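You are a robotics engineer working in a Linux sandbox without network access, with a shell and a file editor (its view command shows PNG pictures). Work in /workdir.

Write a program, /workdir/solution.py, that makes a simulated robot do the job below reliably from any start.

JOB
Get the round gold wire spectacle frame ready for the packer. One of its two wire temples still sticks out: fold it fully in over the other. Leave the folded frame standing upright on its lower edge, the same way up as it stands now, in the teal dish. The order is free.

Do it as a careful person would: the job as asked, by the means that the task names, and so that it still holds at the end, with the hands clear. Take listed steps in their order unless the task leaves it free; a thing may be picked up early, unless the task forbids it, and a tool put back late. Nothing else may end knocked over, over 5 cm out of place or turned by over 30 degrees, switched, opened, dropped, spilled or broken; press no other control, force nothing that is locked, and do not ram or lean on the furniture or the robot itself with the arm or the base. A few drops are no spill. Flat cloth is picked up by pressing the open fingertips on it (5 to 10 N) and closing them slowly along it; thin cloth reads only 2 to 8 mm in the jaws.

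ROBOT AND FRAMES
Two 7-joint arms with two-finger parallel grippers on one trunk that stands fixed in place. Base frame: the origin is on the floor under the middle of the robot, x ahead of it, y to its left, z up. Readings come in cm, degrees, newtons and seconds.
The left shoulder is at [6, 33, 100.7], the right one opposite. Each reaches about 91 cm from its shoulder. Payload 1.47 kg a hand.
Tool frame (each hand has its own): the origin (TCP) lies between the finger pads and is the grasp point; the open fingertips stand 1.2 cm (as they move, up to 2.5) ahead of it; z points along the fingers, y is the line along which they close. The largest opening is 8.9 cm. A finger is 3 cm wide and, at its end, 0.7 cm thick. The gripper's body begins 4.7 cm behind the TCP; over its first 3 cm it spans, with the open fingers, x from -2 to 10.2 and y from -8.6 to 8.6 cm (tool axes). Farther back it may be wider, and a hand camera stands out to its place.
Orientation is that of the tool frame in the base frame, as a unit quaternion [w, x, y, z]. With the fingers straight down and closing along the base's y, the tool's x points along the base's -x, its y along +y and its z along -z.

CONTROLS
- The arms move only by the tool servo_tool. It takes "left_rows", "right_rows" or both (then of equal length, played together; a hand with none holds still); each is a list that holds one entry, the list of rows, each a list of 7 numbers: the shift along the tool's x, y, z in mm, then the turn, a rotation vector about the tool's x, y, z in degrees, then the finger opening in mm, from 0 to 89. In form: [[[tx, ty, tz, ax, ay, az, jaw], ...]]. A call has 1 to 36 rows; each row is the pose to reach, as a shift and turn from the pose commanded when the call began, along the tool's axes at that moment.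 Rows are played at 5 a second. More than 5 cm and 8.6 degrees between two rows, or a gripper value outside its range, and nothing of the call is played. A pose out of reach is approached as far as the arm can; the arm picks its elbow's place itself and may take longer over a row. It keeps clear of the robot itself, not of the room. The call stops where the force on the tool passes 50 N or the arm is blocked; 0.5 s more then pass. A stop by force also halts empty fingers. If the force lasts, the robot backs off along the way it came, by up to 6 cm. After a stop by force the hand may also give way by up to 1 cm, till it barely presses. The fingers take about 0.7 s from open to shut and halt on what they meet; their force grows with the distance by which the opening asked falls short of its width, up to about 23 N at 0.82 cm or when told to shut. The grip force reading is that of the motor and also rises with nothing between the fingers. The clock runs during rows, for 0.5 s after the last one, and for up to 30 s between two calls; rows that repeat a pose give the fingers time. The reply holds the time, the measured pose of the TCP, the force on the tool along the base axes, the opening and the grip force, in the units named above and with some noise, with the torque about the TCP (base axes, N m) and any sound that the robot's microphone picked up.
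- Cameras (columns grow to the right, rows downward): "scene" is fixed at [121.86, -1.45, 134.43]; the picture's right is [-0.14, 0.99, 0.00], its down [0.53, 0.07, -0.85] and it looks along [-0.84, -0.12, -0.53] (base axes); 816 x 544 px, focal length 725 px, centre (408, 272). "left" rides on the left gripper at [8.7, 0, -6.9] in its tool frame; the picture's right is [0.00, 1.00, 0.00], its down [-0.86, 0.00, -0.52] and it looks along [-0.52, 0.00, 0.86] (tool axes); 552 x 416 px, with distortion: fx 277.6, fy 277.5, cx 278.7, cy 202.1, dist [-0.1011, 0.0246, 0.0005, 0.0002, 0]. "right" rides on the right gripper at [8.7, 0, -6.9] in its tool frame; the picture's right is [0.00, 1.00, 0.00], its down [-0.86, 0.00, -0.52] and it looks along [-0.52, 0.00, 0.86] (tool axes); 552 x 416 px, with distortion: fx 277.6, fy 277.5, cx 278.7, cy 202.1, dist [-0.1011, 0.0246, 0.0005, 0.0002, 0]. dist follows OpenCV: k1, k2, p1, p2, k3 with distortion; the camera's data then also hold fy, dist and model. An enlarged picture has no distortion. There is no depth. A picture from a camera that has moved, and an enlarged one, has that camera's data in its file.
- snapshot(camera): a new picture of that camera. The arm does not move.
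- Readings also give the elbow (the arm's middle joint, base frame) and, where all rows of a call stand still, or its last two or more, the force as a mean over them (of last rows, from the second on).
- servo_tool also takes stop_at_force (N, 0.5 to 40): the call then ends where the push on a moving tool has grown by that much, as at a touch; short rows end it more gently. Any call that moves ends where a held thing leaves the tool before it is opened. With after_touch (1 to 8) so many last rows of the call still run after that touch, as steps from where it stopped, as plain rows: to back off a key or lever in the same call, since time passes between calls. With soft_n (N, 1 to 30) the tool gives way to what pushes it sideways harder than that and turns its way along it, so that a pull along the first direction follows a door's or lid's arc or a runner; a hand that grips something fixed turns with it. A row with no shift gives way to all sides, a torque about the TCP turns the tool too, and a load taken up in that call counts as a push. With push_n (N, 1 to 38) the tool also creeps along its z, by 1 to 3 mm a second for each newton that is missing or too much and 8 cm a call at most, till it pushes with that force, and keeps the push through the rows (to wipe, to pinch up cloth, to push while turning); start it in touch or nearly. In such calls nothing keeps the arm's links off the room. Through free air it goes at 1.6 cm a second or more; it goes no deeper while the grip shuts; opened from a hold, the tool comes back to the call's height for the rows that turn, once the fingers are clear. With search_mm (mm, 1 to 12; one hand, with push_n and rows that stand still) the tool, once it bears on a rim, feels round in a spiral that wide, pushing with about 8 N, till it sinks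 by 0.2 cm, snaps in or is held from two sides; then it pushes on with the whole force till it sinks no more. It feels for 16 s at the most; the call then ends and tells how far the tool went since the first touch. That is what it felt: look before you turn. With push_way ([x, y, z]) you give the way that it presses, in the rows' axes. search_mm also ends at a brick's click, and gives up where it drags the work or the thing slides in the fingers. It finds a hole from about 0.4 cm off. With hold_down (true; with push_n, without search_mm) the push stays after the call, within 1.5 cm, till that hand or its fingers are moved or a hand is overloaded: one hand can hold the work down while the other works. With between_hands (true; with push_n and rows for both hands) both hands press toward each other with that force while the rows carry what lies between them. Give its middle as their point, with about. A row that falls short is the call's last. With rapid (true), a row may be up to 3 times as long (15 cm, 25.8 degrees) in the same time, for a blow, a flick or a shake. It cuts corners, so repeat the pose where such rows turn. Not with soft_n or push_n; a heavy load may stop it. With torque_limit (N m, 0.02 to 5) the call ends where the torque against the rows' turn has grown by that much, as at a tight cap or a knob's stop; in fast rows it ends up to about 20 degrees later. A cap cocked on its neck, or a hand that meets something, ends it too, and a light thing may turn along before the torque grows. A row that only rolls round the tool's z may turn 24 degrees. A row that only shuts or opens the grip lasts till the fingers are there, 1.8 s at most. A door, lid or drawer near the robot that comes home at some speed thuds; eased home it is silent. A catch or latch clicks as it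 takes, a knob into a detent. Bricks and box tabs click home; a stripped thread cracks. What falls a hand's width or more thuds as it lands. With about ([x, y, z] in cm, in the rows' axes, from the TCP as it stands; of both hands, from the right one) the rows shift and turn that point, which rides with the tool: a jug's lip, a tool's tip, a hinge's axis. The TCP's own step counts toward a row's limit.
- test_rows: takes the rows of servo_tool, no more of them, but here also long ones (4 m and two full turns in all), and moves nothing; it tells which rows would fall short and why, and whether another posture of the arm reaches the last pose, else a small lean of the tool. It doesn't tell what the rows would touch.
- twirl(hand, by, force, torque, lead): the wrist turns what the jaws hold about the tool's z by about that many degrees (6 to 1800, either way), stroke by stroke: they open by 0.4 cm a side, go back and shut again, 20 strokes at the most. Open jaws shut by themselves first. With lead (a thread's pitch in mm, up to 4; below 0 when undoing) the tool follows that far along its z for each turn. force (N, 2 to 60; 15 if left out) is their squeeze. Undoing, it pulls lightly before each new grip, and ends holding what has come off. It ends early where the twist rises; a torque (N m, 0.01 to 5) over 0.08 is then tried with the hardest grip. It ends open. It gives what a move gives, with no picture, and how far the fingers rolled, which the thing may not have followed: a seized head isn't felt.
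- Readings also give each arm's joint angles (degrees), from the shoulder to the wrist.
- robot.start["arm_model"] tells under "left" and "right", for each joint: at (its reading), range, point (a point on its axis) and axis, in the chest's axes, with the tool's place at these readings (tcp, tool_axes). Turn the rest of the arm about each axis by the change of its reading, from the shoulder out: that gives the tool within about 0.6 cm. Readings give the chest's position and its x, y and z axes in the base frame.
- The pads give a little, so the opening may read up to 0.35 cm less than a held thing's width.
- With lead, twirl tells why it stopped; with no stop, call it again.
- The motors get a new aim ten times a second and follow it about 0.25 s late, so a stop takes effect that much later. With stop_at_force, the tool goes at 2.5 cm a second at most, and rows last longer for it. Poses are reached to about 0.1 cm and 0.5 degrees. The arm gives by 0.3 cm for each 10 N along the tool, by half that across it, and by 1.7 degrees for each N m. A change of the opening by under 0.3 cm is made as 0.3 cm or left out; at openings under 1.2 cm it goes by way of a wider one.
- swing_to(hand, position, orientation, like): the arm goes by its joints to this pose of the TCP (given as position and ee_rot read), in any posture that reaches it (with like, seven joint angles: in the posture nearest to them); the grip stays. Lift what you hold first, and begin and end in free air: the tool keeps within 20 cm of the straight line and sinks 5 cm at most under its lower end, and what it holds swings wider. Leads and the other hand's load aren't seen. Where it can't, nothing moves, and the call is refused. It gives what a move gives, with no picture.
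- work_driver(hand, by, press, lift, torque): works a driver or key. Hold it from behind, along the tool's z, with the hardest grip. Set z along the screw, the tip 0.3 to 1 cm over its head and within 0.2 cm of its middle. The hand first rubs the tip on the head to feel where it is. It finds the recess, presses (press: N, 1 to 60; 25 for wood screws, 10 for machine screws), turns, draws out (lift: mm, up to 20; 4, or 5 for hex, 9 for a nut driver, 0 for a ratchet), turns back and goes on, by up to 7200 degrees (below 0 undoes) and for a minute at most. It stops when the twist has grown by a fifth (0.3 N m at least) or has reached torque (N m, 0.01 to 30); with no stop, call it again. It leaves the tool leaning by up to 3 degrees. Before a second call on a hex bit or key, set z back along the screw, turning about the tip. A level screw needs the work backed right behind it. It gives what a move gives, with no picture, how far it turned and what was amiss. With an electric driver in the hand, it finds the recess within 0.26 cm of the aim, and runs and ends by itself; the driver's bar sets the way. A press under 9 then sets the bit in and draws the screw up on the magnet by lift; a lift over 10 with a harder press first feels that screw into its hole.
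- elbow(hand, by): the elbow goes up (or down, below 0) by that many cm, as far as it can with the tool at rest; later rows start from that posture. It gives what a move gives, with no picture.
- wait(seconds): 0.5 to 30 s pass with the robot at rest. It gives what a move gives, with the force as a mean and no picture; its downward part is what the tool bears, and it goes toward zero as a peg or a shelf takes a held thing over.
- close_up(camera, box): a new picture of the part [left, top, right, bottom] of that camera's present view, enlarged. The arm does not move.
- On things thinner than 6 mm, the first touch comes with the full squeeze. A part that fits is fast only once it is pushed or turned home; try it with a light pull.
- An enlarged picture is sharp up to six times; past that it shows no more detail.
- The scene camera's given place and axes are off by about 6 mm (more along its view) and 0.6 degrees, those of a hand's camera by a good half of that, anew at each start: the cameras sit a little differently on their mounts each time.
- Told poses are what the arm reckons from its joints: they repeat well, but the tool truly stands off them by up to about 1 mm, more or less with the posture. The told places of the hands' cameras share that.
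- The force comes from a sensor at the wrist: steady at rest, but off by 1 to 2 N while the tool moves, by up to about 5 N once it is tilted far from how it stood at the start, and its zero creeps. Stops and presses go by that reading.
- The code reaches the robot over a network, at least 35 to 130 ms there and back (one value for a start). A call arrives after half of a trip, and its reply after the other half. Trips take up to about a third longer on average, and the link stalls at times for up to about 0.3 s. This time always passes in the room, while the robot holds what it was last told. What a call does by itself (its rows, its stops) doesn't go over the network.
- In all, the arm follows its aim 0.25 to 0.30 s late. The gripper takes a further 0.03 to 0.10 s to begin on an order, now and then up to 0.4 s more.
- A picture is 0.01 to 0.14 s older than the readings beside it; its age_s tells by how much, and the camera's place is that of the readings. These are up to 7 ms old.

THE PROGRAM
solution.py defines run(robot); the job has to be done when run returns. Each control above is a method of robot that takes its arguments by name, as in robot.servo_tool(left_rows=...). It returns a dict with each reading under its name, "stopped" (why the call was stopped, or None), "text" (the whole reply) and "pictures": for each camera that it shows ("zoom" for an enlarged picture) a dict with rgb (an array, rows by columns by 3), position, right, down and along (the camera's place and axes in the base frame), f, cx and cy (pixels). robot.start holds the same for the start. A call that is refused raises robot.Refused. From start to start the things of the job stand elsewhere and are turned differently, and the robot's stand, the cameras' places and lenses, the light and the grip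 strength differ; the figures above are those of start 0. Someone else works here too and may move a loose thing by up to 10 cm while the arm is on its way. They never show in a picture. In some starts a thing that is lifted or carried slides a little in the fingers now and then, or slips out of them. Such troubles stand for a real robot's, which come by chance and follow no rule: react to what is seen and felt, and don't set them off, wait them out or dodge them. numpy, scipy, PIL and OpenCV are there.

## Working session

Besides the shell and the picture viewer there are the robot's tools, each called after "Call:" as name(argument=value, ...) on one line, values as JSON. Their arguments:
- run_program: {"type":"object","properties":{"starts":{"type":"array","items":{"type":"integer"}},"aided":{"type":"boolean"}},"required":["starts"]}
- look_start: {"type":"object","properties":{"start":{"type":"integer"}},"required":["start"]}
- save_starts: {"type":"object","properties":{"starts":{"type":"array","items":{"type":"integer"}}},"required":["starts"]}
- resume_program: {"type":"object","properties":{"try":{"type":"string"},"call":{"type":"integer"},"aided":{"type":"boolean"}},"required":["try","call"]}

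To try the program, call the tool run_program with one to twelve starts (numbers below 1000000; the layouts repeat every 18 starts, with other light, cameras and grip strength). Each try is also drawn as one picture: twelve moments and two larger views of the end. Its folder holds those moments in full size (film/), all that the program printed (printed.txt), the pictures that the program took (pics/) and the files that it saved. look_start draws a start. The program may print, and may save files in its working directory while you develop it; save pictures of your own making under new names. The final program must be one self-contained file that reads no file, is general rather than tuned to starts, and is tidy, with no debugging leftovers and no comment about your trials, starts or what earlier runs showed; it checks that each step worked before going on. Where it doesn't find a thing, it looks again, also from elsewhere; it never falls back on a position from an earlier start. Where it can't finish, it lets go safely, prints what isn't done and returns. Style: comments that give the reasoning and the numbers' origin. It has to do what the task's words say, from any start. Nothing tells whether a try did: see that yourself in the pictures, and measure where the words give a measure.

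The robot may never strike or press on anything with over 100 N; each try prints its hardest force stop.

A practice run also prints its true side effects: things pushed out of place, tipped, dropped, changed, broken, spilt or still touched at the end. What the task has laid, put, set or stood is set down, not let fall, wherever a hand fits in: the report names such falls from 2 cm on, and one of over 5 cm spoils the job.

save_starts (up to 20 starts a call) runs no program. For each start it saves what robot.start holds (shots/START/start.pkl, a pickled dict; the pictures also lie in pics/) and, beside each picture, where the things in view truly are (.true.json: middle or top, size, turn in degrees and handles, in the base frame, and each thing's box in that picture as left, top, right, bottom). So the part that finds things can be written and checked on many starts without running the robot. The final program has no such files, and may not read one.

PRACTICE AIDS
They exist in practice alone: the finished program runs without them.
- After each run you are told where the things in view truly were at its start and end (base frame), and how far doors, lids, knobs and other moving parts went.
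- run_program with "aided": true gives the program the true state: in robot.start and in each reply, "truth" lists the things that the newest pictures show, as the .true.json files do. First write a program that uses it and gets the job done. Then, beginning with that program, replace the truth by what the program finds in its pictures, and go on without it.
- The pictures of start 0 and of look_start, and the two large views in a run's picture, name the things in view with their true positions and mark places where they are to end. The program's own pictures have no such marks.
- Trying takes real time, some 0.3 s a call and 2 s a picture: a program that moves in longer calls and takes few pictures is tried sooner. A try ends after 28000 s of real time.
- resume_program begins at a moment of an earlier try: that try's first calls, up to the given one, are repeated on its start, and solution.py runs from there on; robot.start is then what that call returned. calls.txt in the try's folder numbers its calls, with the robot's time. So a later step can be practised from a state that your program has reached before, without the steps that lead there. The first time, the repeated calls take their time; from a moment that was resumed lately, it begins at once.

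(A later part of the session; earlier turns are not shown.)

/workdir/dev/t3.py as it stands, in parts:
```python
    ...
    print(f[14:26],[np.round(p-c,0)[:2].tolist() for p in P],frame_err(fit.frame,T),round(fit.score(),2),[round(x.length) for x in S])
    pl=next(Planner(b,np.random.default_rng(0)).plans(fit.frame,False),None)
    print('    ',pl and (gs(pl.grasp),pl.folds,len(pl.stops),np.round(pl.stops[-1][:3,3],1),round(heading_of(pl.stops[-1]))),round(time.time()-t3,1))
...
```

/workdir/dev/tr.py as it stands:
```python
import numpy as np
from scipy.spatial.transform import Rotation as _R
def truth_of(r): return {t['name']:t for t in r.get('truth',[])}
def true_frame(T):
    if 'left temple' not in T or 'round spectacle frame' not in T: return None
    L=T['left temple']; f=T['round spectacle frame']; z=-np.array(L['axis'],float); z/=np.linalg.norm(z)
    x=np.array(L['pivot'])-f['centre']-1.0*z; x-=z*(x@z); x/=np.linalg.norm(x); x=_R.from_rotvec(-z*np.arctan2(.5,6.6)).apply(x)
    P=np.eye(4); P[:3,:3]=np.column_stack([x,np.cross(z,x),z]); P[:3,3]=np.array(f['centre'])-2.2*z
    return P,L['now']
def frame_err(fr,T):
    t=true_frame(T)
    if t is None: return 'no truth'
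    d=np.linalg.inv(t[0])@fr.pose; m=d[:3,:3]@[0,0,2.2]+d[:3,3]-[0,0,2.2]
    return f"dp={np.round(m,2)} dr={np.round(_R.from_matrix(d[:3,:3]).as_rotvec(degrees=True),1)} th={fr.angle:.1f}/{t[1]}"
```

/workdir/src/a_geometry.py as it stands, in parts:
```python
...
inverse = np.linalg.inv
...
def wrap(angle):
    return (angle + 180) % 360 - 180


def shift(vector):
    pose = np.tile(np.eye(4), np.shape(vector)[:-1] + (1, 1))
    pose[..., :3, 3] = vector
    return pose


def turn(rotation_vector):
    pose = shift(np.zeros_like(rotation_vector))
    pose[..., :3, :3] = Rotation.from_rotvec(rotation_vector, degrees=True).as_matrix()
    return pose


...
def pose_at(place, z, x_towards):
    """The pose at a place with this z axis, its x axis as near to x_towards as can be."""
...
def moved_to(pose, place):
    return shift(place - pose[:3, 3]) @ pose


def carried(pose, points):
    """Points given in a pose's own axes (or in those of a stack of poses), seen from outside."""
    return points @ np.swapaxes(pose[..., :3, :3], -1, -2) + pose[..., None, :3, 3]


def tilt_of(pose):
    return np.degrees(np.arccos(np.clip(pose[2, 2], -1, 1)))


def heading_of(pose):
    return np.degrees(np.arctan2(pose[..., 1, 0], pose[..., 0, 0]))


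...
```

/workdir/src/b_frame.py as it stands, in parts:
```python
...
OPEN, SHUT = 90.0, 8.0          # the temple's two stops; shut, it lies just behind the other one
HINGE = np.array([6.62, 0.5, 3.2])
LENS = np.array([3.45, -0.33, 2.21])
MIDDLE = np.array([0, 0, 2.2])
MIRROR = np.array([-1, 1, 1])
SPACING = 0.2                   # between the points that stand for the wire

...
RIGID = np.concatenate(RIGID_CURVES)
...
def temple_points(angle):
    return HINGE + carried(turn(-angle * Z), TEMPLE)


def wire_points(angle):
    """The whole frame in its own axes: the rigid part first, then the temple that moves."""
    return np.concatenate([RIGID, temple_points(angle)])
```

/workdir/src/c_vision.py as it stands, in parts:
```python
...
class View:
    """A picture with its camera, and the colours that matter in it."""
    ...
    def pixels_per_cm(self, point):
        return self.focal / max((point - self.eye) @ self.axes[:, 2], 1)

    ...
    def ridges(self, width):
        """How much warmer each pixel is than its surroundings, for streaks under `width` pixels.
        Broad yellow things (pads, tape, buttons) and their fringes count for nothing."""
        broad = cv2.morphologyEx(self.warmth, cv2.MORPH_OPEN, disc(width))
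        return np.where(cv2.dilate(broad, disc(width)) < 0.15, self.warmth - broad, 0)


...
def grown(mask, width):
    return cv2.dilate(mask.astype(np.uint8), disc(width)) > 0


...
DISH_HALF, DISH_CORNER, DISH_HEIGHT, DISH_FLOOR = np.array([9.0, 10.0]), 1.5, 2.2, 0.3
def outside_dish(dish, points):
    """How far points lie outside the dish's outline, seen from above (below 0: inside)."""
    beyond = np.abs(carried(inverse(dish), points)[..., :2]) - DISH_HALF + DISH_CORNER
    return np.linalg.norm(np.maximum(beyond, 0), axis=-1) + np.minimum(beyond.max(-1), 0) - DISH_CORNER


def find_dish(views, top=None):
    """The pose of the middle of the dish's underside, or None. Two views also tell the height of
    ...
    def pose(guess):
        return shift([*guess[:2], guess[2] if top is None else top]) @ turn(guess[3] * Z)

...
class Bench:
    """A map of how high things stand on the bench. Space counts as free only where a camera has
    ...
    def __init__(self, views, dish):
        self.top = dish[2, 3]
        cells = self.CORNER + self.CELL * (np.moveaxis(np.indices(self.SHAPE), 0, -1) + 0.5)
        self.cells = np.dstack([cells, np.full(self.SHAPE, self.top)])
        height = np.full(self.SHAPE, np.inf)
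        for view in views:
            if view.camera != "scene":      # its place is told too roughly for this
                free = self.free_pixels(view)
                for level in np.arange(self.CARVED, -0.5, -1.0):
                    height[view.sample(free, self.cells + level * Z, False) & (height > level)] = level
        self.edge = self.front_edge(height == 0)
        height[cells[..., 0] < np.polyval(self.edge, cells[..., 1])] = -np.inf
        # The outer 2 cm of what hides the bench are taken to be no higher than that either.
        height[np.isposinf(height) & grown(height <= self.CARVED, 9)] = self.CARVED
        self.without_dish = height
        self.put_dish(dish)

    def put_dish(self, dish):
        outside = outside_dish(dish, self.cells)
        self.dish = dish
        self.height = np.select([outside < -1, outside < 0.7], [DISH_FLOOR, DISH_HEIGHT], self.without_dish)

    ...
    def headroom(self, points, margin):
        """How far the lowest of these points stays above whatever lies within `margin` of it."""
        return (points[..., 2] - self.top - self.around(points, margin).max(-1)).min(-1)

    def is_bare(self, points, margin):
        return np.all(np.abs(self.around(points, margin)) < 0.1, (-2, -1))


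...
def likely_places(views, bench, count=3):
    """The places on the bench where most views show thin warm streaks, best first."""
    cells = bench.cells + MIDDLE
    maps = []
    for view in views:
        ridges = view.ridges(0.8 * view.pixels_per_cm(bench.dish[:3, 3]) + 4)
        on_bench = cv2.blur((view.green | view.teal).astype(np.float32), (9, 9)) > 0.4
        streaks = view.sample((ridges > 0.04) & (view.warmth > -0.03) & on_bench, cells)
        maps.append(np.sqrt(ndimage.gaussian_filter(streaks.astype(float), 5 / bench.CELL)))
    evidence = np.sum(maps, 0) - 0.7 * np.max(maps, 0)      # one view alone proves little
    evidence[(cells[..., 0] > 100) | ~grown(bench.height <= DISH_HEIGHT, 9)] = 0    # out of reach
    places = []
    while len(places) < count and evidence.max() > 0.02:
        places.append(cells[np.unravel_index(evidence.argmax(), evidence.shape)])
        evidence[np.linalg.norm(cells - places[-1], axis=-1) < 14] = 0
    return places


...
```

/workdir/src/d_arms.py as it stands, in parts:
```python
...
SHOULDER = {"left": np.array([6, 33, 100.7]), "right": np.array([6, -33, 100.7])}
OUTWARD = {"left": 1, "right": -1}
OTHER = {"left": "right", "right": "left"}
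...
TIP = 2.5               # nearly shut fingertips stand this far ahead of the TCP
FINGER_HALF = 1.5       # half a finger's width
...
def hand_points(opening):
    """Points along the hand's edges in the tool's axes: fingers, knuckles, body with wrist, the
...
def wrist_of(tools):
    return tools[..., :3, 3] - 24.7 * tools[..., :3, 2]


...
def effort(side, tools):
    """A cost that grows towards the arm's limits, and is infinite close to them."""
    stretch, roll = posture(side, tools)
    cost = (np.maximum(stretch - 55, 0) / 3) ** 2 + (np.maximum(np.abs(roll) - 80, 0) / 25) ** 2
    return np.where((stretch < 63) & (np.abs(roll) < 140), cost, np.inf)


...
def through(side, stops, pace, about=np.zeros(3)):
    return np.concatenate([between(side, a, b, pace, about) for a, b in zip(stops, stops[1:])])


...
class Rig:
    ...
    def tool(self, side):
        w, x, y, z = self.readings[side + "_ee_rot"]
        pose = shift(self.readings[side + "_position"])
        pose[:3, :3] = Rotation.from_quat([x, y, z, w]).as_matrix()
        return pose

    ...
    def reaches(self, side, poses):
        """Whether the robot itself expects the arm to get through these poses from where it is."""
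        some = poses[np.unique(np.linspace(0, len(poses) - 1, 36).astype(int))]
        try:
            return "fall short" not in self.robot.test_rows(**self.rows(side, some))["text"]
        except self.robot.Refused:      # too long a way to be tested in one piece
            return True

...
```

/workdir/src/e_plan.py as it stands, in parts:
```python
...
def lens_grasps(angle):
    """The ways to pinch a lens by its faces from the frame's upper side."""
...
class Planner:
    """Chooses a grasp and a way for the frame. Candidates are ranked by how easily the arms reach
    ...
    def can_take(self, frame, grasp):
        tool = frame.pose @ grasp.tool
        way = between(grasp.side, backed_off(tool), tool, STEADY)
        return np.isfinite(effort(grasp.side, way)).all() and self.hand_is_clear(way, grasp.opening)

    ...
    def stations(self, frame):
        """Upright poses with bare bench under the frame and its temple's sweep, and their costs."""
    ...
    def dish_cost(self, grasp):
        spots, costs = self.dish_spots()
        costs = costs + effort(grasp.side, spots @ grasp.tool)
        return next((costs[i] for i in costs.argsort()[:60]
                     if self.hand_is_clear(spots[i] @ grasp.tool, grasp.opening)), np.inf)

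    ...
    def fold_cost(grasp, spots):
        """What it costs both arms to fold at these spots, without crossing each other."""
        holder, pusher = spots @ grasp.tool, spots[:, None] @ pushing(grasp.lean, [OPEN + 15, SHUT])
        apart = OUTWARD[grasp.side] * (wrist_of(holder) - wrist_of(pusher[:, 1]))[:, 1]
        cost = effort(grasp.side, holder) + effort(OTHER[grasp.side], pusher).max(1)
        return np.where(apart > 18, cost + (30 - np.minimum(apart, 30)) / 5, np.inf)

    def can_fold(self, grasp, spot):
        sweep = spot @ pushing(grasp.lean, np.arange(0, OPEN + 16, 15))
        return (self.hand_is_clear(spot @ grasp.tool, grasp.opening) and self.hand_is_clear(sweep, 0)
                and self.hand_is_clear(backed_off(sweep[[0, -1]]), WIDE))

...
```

View /workdir/my/a.png

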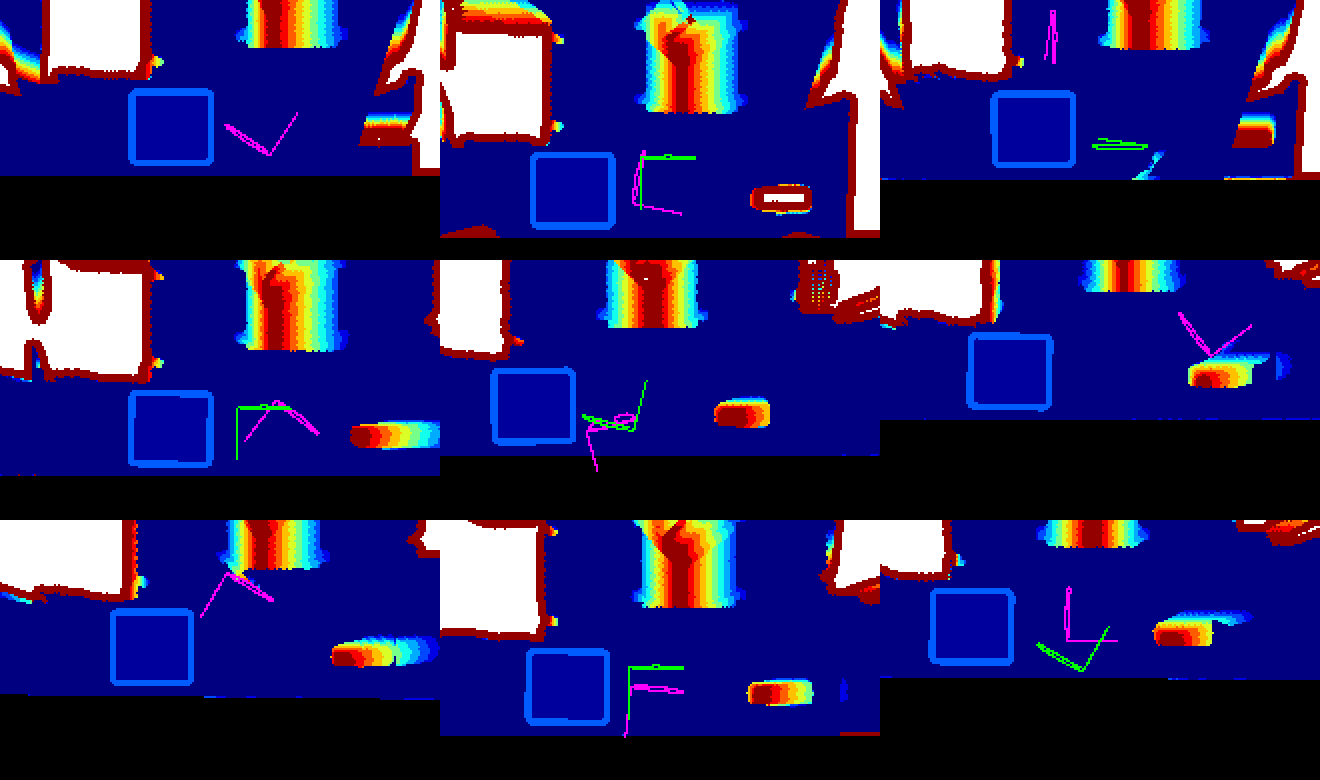

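```bash
cd /workdir/dev && cat > t4.py <<'E'
import pickle,glob,time,sys
exec(''.join(open(f'/workdir/src/{n}.py').read() for n in('a_geometry','b_frame','c_vision','d_arms','e_plan')))
from tr import *
np.set_printoptions(suppress=True,linewidth=200)
def gs(g): return f"{g.side} lens{np.sign(g.tool[0,3]):+.0f} tilt{np.degrees(np.arctan2(-g.tool[0,2],-g.tool[2,2])):.0f} flip{np.sign(g.tool[0,0]):+.0f} open{g.opening:.0f} c{g.cost:.1f}"
for f in sys.argv[1:]:
    s=pickle.load(open(f'/workdir/runs/{f}/survey.pkl','rb')); T=truth_of(s['start'])
    V=[View(c,s[c]) for c in('left','right','scene')]
    d=find_dish(V); b=Bench(V,d); fr=Frame(*true_frame(T)); pl=Planner(b,np.random.default_rng(0))
    ev=list(lens_grasps(90)); ok=[g for g in ev if pl.can_take(fr,g)]; spots,c=pl.stations(fr)
    print(f,len(ev),len(ok),len(spots),[gs(g)+f' e{effort(g.side,fr.pose@g.tool):.1f}' for g in sorted(ok,key=lambda g:g.cost+effort(g.side,fr.pose@g.tool))[:3]])
    for g in ev:
        if g.lean:
            fc=pl.fold_cost(g,spots); i=fc.argmin(); print('  ',gs(g),round(fc[i],1),np.isfinite(fc).sum(),np.round(spots[i][:2,3]),round(heading_of(spots[i])),pl.can_fold(g,spots[i]),round(pl.dish_cost(g),1))
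E
python3 t4.py 007_start18 008_start27 008_start30
```

```text
007_start18 136 40 981 ['right lens-1 tilt5 flip-1 open31 c0.0 e0.0', 'right lens-1 tilt15 flip-1 open31 c0.1 e0.0', 'right lens-1 tilt25 flip-1 open31 c0.4 e0.0']
   left lens-1 tilt-15 flip-1 open31 c0.1 8.2 2 [ 61. -18.] -90 False 2.1
   right lens-1 tilt-15 flip-1 open31 c0.1 inf 0 [ 61. -36.] -75 False 3.5
   left lens-1 tilt-25 flip-1 open31 c0.4 5.2 7 [ 61. -18.] -90 True 1.1
   right lens-1 tilt-25 flip-1 open31 c0.4 inf 0 [ 61. -36.] -75 False 1.9
   left lens-1 tilt-35 flip-1 open30 c0.8 2.9 16 [ 61. -18.] -90 True 0.6
   right lens-1 tilt-35 flip-1 open30 c0.8 10.0 2 [70. 21.] 75 False 1.1
   left lens-1 tilt-45 flip-1 open30 c1.3 2.5 24 [ 61. -18.] -90 False 0.6
   right lens-1 tilt-45 flip-1 open30 c1.3 6.9 4 [70. 21.] 75 False 0.7
008_start27 136 4 885 ['right lens-1 tilt35 flip-1 open31 c0.8 e2.1', 'right lens-1 tilt35 flip-1 open31 c3.8 e1.9', 'right lens-1 tilt25 flip-1 open31 c0.4 e5.8']
   left lens-1 tilt-15 flip-1 open31 c0.1 6.3 10 [65. -9.] -90 False 2.0
   right lens-1 tilt-15 flip-1 open31 c0.1 inf 0 [ 65. -24.] -75 False inf
   left lens-1 tilt-25 flip-1 open31 c0.4 4.3 15 [65. -9.] -90 False 1.1
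   right lens-1 tilt-25 flip-1 open31 c0.4 inf 0 [ 65. -24.] -75 False 9.0
   left lens-1 tilt-35 flip-1 open30 c0.8 2.5 20 [65. -9.] -90 False 0.6
   right lens-1 tilt-35 flip-1 open30 c0.8 inf 0 [ 65. -24.] -75 False 5.7
   left lens-1 tilt-45 flip-1 open30 c1.3 2.1 22 [65. -9.] -90 False 1.0
   right lens-1 tilt-45 flip-1 open30 c1.3 inf 0 [ 65. -24.] -75 False 3.9
008_start30 136 10 913 ['right lens-1 tilt-45 flip+1 open30 c1.3 e0.9', 'right lens-1 tilt-35 flip+1 open30 c0.8 e2.3', 'right lens-1 tilt-45 flip+1 open30 c4.3 e0.8']
   left lens-1 tilt-15 flip-1 open31 c0.1 4.8 14 [ 61. -12.] -90 False 1.1
   right lens-1 tilt-15 flip-1 open31 c0.1 19.7 1 [ 73. -15.] 105 True 5.7
   left lens-1 tilt-25 flip-1 open31 c0.4 3.8 23 [ 61. -12.] -90 True 0.6
   right lens-1 tilt-25 flip-1 open31 c0.4 inf 0 [ 60. -30.] -75 False 3.2
   left lens-1 tilt-35 flip-1 open30 c0.8 2.5 30 [ 64. -12.] -90 True 0.4
   right lens-1 tilt-35 flip-1 open30 c0.8 inf 0 [ 60. -30.] -75 False 1.9
   left lens-1 tilt-45 flip-1 open30 c1.3 2.1 38 [ 64. -12.] -90 False 1.2
   right lens-1 tilt-45 flip-1 open30 c1.3 12.8 1 [70. 27.] 75 False 1.4
```

```bash
cd /workdir && cat > src/e_plan.py <<'E'
# ---------------------------------------------------------------------------------------- planning

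APPROACH = 7.0          # a grasp is approached, and left, from this far back along the fingers
HOVER = 0.4             # the frame is held this far over the bench while it is folded
# Ways to carry, tried in turn: height over the bench and sideways margin. The first just clears
# the dish's rim, so that a frame that slips has not far to fall; the last clears all that is mapped.
CARRIES = ((3.0, 1.0), (3.0, 0.2), (10.5, 0.2))
# How the folding hand may be set: its lean away from the holding one, and its camera's side.
PUSHES = ((20, 1), (30, 1), (37, 1), (42, -1))

# `tool` is the tool's pose in the frame's axes; `pushes` are those that the grasp leaves room for.
Grasp = namedtuple("Grasp", "side tool opening cost pushes")
Plan = namedtuple("Plan", "grasp stops folds")


def pushing(push, angles):
    """Tool poses in the frame's axes whose shut fingertips stand behind the temple at these
    angles, 5.3 cm from the hinge, with their leading corner 0.9 cm below the wire."""
    lean, flip = push
    sin, cos = np.sin(np.radians(lean)), np.cos(np.radians(lean))
    back = sin * X + cos * Z
    swung = turn(-np.asarray(angles, float)[:, None] * Z)
    out, behind = -swung[:, :3, 0], swung[:, :3, 1]
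    stand_off = FINGER_HALF / cos * np.abs(behind[:, :1]) + 1.1 * np.abs(behind[:, 1:2])
    depth = (0.9 + FINGER_HALF * sin) / cos
    places = HINGE + 5.3 * out + stand_off * behind + (TIP - depth) * back
    return shift(places) @ pose_at([0, 0, 0], -back, flip * X)


def leaves_room(tool, push):
    """Whether the two hands stay 2 cm apart, at every height, at the end of the fold."""
    holder, pusher = carried(tool, hand_points(10)), carried(pushing(push, [SHUT])[0], hand_points(0))
    apart = pusher[:, None] - holder
    return apart[np.abs(apart[..., 2]) < 1.5, 0].min() > 2


def lens_grasps(angle):
    """The ways to pinch a lens by its faces from the frame's upper side."""
    wire = wire_points(angle)
    for lens, tilt, flip, depth in product((-1, 1), range(-45, 46, 10), (1, -1), (1.6, 1.1)):
        # A positive tilt puts the wrist outwards. On the folded side the fingers sit 0.5 cm
        # outwards, where the bent end of the other temple comes to lie below them.
        back = np.array([lens * np.sin(np.radians(tilt)), 0, np.cos(np.radians(tilt))])
        tip = LENS * [lens, 1, 1] - (0.5 * X if lens < 0 else 0) + (2.1 - depth) * back
        tool = pose_at(tip + TIP * back, -back, flip * X)
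        local = carried(inverse(tool), wire)
        pinched = (np.abs(local[:, 0]) < FINGER_HALF + 0.3) & (local[:, 2] < TIP + 0.3)
        low, high = local[pinched, 1].min(), local[pinched, 1].max()
        if high - low > 3:              # the open temple runs through the fingers' way
            continue
        tool = tool @ shift((low + high) / 2 * Y)
        # Lens and folded temple together give the pads the firmest seat; the temple that moves is
        # better left unsqueezed.
        cost = (tilt / 40) ** 2 + (lens > 0) + 3 * (depth < 1.5) + 5 * pinched[len(RIGID):].any()
        pushes = [push for push in PUSHES if lens < 0 and tilt > 0 and depth > 1.5 and leaves_room(tool, push)]
        for side in SHOULDER:
            yield Grasp(side, tool, 10 * (high - low) + 22, cost, pushes)


def backed_off(tool):
    return tool @ shift(-APPROACH * Z)


def levelled(pose):
    """The upright pose with the same heading and the same middle."""
    return shift(carried(pose, MIDDLE)[0]) @ turn(heading_of(pose) * Z) @ shift(-MIDDLE)


def pivot(grasp):
    """The frame's middle in the tool's axes."""
    return carried(inverse(grasp.tool), MIDDLE)[0]


class Planner:
    """Chooses a grasp, a spot to take the frame to and a way there. A cost says how strained the
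    arms would be, and is infinite for what is out of reach or would touch something."""

    def __init__(self, bench, random):
        self.bench, self.random = bench, random

    def hand_is_clear(self, tools, opening, margin=0.6, above=0.4):
        points = carried(tools, hand_points(opening))
        # Instruments overhang the back of the bench, higher up than the map reaches.
        overhang = (points[..., 2] > self.bench.top + 20) & (self.bench.behind_edge(points) > 31)
        return (self.bench.headroom(points, margin) > above) & ~overhang.any(-1)

    def hand_cost(self, side, tools, opening):
        costs = effort(side, tools)
        within = np.isfinite(costs)
        costs[within] += np.where(self.hand_is_clear(tools[within], opening), 0, np.inf)
        return costs

    def holding_cost(self, grasp, spots):
        """The cost of going in to this grasp, or out of it, with the frame at each of the spots."""
        ways = spots[:, None] @ grasp.tool @ shift(-np.linspace(0, APPROACH, 4)[:, None] * Z)
        return self.hand_cost(grasp.side, ways, grasp.opening).max(1)

    def push_costs(self, grasp, spots):
        """For each of a grasp's pushes, the other hand's cost of folding at each of the spots."""
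        costs = []
        for push in grasp.pushes:
            sweep = pushing(push, np.arange(0, OPEN + 16, 21))
            tools = shift(HOVER * Z) @ spots[:, None] @ np.concatenate([sweep, backed_off(sweep[[0, -1]])])
            # The arms must not cross: each wrist stays on its own side.
            apart = OUTWARD[grasp.side] * (wrist_of(spots @ grasp.tool) - wrist_of(tools[:, 0]))[:, 1]
            cost = np.where(apart > 16, np.maximum(28 - apart, 0) / 5 + push[0] / 20 - 1, np.inf)
            cost += effort(OTHER[grasp.side], tools).max(1)
            within = np.isfinite(cost)
            cost[within] += np.where(self.hand_is_clear(tools[within], 0).all(1), 0, np.inf)
            costs.append(cost)
        return np.array(costs)

    def dish_spots(self):
        """Upright poses of the folded frame near the middle of the dish, and their costs."""
        dish = self.bench.dish
        offsets, yaws = [0 * X, X, -X, Y, -Y], np.arange(0, 360, 10)
        spots = np.array([dish @ shift(1.5 * offset + DISH_FLOOR * Z) @ turn(yaw * Z) @ shift(-0.5 * Y)
                          for offset, yaw in product(offsets, yaws)])
        inside = outside_dish(dish, carried(spots, wire_points(SHUT))).max(-1) < -1.6
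        return spots[inside], np.repeat([0, 1.5, 1.5, 1.5, 1.5], len(yaws))[inside]

    def bench_spots(self, frame):
        """Upright poses with bare bench under the frame and its temple's sweep, and the costs of
        the way there. The frame's own place is among them if it qualifies."""
        bench = self.bench
        places = [[np.polyval(bench.edge, y) + depth, y, bench.top]
                  for depth, y in product(range(5, 24, 3), range(-36, 37, 3))]
        spots = (shift(places)[:, None] @ turn(np.arange(0, 360, 15)[:, None] * Z)).reshape(-1, 4, 4)
        here = levelled(frame.pose)
        spots = np.concatenate([spots, [moved_to(here, [*here[:2, 3], bench.top])]])
        swept = np.concatenate([RIGID[::12]] + [temple_points(angle)[::-9] for angle in range(10, 101, 15)])
        spots = spots[bench.is_bare(carried(spots, swept), 1.5)]
        distance = np.linalg.norm(spots[:, :2, 3] - here[:2, 3], axis=1)
        turned = np.abs(wrap(heading_of(spots) - heading_of(here)))
        return spots, distance / 15 + turned / 90 + (distance + turned > 0.1)

    def route(self, frame, grasp, spot, carry):
        """The stops, as frame poses, of a clear way for the held frame to just over a spot, or
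        None. It is lifted as it is and levelled, then turned on the way, or after a detour."""
        height, margin = carry
        if np.allclose(spot[:2], levelled(frame.pose)[:2], atol=0.02) and tilt_of(frame.pose) < 8:
            return [frame.pose]
        lifted = shift((self.bench.top + height + MIDDLE[2] - carried(frame.pose, MIDDLE)[0, 2]) * Z) @ frame.pose
        level, over = levelled(lifted), moved_to(spot, [*spot[:2, 3], self.bench.top + height])
        way = over[:3, 3] - level[:3, 3]
        for detour in ([], [shift(way) @ level], [shift(way * Y) @ level], [shift(-way * X) @ over]):
            stops = [lifted, level, *detour, over]
            tools = through(grasp.side, np.array(stops) @ grasp.tool, (2.0, 8.0), pivot(grasp))
            wire = carried(tools @ inverse(grasp.tool), wire_points(frame.angle)[::3])
            if (np.isfinite(effort(grasp.side, tools)).all() and self.bench.headroom(wire, margin).min() > 0.3
                    and self.hand_is_clear(tools, 10, margin).all()):
                return [frame.pose] + stops
        return None

    def ranked(self, frame, options):
        """Plans, best first, from options (grasp, spots, their costs, whether to fold there). A
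        little chance in the order keeps a second attempt from repeating the first."""
        candidates = []
        for grasp, spots, costs, folds in options:
            costs = costs + self.random.uniform(0, 0.5, len(costs))
            # Near neighbours tend to fail alike, so the list thins out as it goes down.
            order = costs.argsort()[[rank for rank in (0, 1, 2, 4, 7, 12, 20, 32, 50) if rank < len(costs)]]
            candidates += [(costs[i], grasp, spots[i], folds) for i in order if np.isfinite(costs[i])]
        candidates.sort(key=lambda candidate: candidate[0])
        for carry, (_, grasp, spot, folds) in product(CARRIES, candidates[:120]):
            stops = self.route(frame, grasp, spot, carry)
            if stops:
                yield Plan(grasp, stops, folds)

    def into_dish(self, frame, grasp):
        spots, costs = self.dish_spots()
        turned = np.abs(wrap(heading_of(spots) - heading_of(frame.pose)))
        return grasp, spots, grasp.cost + costs + turned / 90 + self.holding_cost(grasp, spots), False

    def plans(self, frame, folded):
        """Plans for a frame that is not held. With one grasp the job may be finished: a folded frame
        goes into the dish, an open one first to a spot where the other hand folds it. Failing
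        that, it is set down on a spot where such a grasp can be taken."""
        spots, way_costs = self.bench_spots(frame)
        dish_spots, dish_costs = self.dish_spots()
        options, takes, onward = [], [], np.full(len(spots), np.inf)
        for grasp in lens_grasps(frame.angle):
            take = grasp._replace(cost=grasp.cost + self.holding_cost(grasp, frame.pose[None])[0])
            can_take, can_finish = np.isfinite(take.cost), folded or grasp.pushes
            if not (can_take or can_finish):
                continue
            holding = self.holding_cost(grasp, spots)
            if can_take:
                takes.append((take, holding))
            if can_finish:
                rest = holding + np.min(dish_costs + self.holding_cost(grasp, dish_spots))
                if not folded:
                    within = np.isfinite(rest)
                    rest[within] += self.push_costs(grasp, spots[within]).min(0)
                onward = np.minimum(onward, grasp.cost + rest)
                if can_take:
                    options.append(self.into_dish(frame, take) if folded
                                   else (take, spots, take.cost + way_costs + rest, True))
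        # Setting the frame down and taking it anew costs as much as a rather strained reach.
        onward = np.where(way_costs > 0.5, way_costs + onward + 4, np.inf)
        return self.ranked(frame, options + [(take, spots, take.cost + holding + onward, False)
                                             for take, holding in takes])


E
python3 - <<'E'
p='/workdir/src/c_vision.py'; s=open(p).read()
def rep(a,b):
    global s
    assert a in s,a
    s=s.replace(a,b)
rep('''        height[cells[..., 0] < np.polyval(self.edge, cells[..., 1])] = -np.inf
''','''        height[self.behind_edge(self.cells) < 0] = -np.inf
''')
rep('''    def put_dish(self, dish):''','''    def behind_edge(self, points):
        return points[..., 0] - np.polyval(self.edge, points[..., 1])

    def forget(self, frame):
        """Take what the frame itself has left in the map out of it."""
        footprint = cKDTree(carried(frame.pose, np.concatenate([wire_points(frame.angle), LENSES]))[:, :2])
        near = np.isfinite(footprint.query(self.cells[..., :2], distance_upper_bound=1.3)[0])
        self.without_dish[near] = np.minimum(self.without_dish[near], 0)
        self.put_dish(self.dish)

    def put_dish(self, dish):''')
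rep("(ridges > 0.04) & (view.warmth > -0.03) & on_bench","(ridges > 0.03) & (view.warmth > 0) & on_bench")
rep("view.ridges(0.8 * view.pixels_per_cm(bench.dish[:3, 3]) + 4)","view.ridges(view.pixels_per_cm(bench.dish[:3, 3]) + 4)")
rep('''    evidence[(cells[..., 0] > 100) | ~grown(bench.height <= DISH_HEIGHT, 9)] = 0    # out of reach
''','''    evidence[(bench.behind_edge(cells) > 38) | ~grown(bench.height <= DISH_HEIGHT, 9)] = 0    # out of reach
''')
rep("(9, 9)) > 0.4","(15, 15)) > 0.3")
open(p,'w').write(s)
p='/workdir/src/b_frame.py'; s=open(p).read()
rep("SPACING = 0.2 ","LENSES = np.array([LENS, LENS * MIRROR])\nSPACING = 0.2 ")
open(p,'w').write(s)
p='/workdir/dev/t3.py'; s=open(p).read()
rep("    pl=next(","    b.forget(fit.frame); pl=next(")
open(p,'w').write(s)
E
cd dev && python3 t3.py
```

```text
007_start18/ [[0.0, -0.0], [1.0, -14.0], [8.0, 11.0]] dp=[-0.34  0.05 -0.26] dr=[-0.3  0.1  0.5] th=90.1/90.0 0.99 [50, 62, 55]
     ('right lens-1 tilt15 flip-1 open31 c0.1', False, 4, array([ 60.9, -18. ,  82.7]), -90) 3.0
007_start24/ [[-1.0, -0.0], [-13.0, -8.0], [13.0, -1.0]] dp=[ 0.54 -0.15 -0.26] dr=[-0.  -0.3  0.2] th=90.1/90.0 0.98 [53, 66, 48]
     ('right lens-1 tilt5 flip-1 open31 c0.0', False, 4, array([54.5, -9. , 82.7]), -75) 4.9
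007_start35/ [[2.0, -2.0], [20.0, 39.0], [2.0, 12.0]] dp=[ 0.08 -0.08  0.39] dr=[-0.2  0.6  0.6] th=89.5/90.0 0.9 [48, 40]
     None 0.9
008_start22/ [[-0.0, 1.0], [-4.0, 14.0], [-8.0, -11.0]] dp=[0.14 0.25 0.05] dr=[-0.6 -0.1  0.1] th=89.9/90.0 0.98 [67, 42, 50]
     ('right lens-1 tilt-5 flip+1 open31 c0.0', False, 4, array([ 51. , -24. ,  83.3]), -60) 4.3
008_start25/ [[0.0, -0.0], [-8.0, 11.0], [4.0, -14.0]] dp=[-0.15 -0.2  -0.1 ] dr=[-0.1 -0.   0.9] th=89.2/89.8 0.98 [54, 44, 51]
     ('right lens-1 tilt-45 flip+1 open30 c3.0', True, 4, array([65. , -3. , 82.6]), 75) 5.8
008_start27/ [[0.0, 1.0], [-1.0, 82.0], [-8.0, -10.0]] dp=[-0.01 -0.24  0.04] dr=[0.1 0.4 0.5] th=89.9/90.0 0.82 [49, 21, 66]
     ('right lens-1 tilt35 flip-1 open31 c2.6', False, 5, array([65.1, -6. , 83.9]), -105) 0.8
008_start30/ [[-1.0, -2.0], [3.0, 11.0], [-24.0, 58.0]] dp=[-0.04 -0.38 -0.06] dr=[-1.   0.2  0.5] th=89.9/90.0 0.98 [69, 43, 53]
     ('right lens-1 tilt-45 flip+1 open30 c2.3', False, 4, array([ 60.6, -21. ,  83.3]), -75) 1.1
008_start32/ [[-1.0, 3.0], [-2.0, -11.0], [-12.0, 11.0]] dp=[ 0.97 -0.14 -0.34] dr=[-0.  -0.9 -0.2] th=90.1/90.0 0.93 [54, 50, 53]
     ('right lens-1 tilt-45 flip+1 open30 c1.5', True, 4, array([ 60. , -12. ,  82.7]), 75) 6.5
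008_start34/ [[-0.0, -0.0], [-8.0, -12.0], [14.0, -0.0]] dp=[-0.17  0.09 -0.08] dr=[-0.3  0.2 -0.2] th=89.7/90.0 0.99 [48, 70, 49]
     ('right lens+1 tilt25 flip-1 open25 c1.7', False, 4, array([65.4,  0. , 82.7]), -105) 1.4
```

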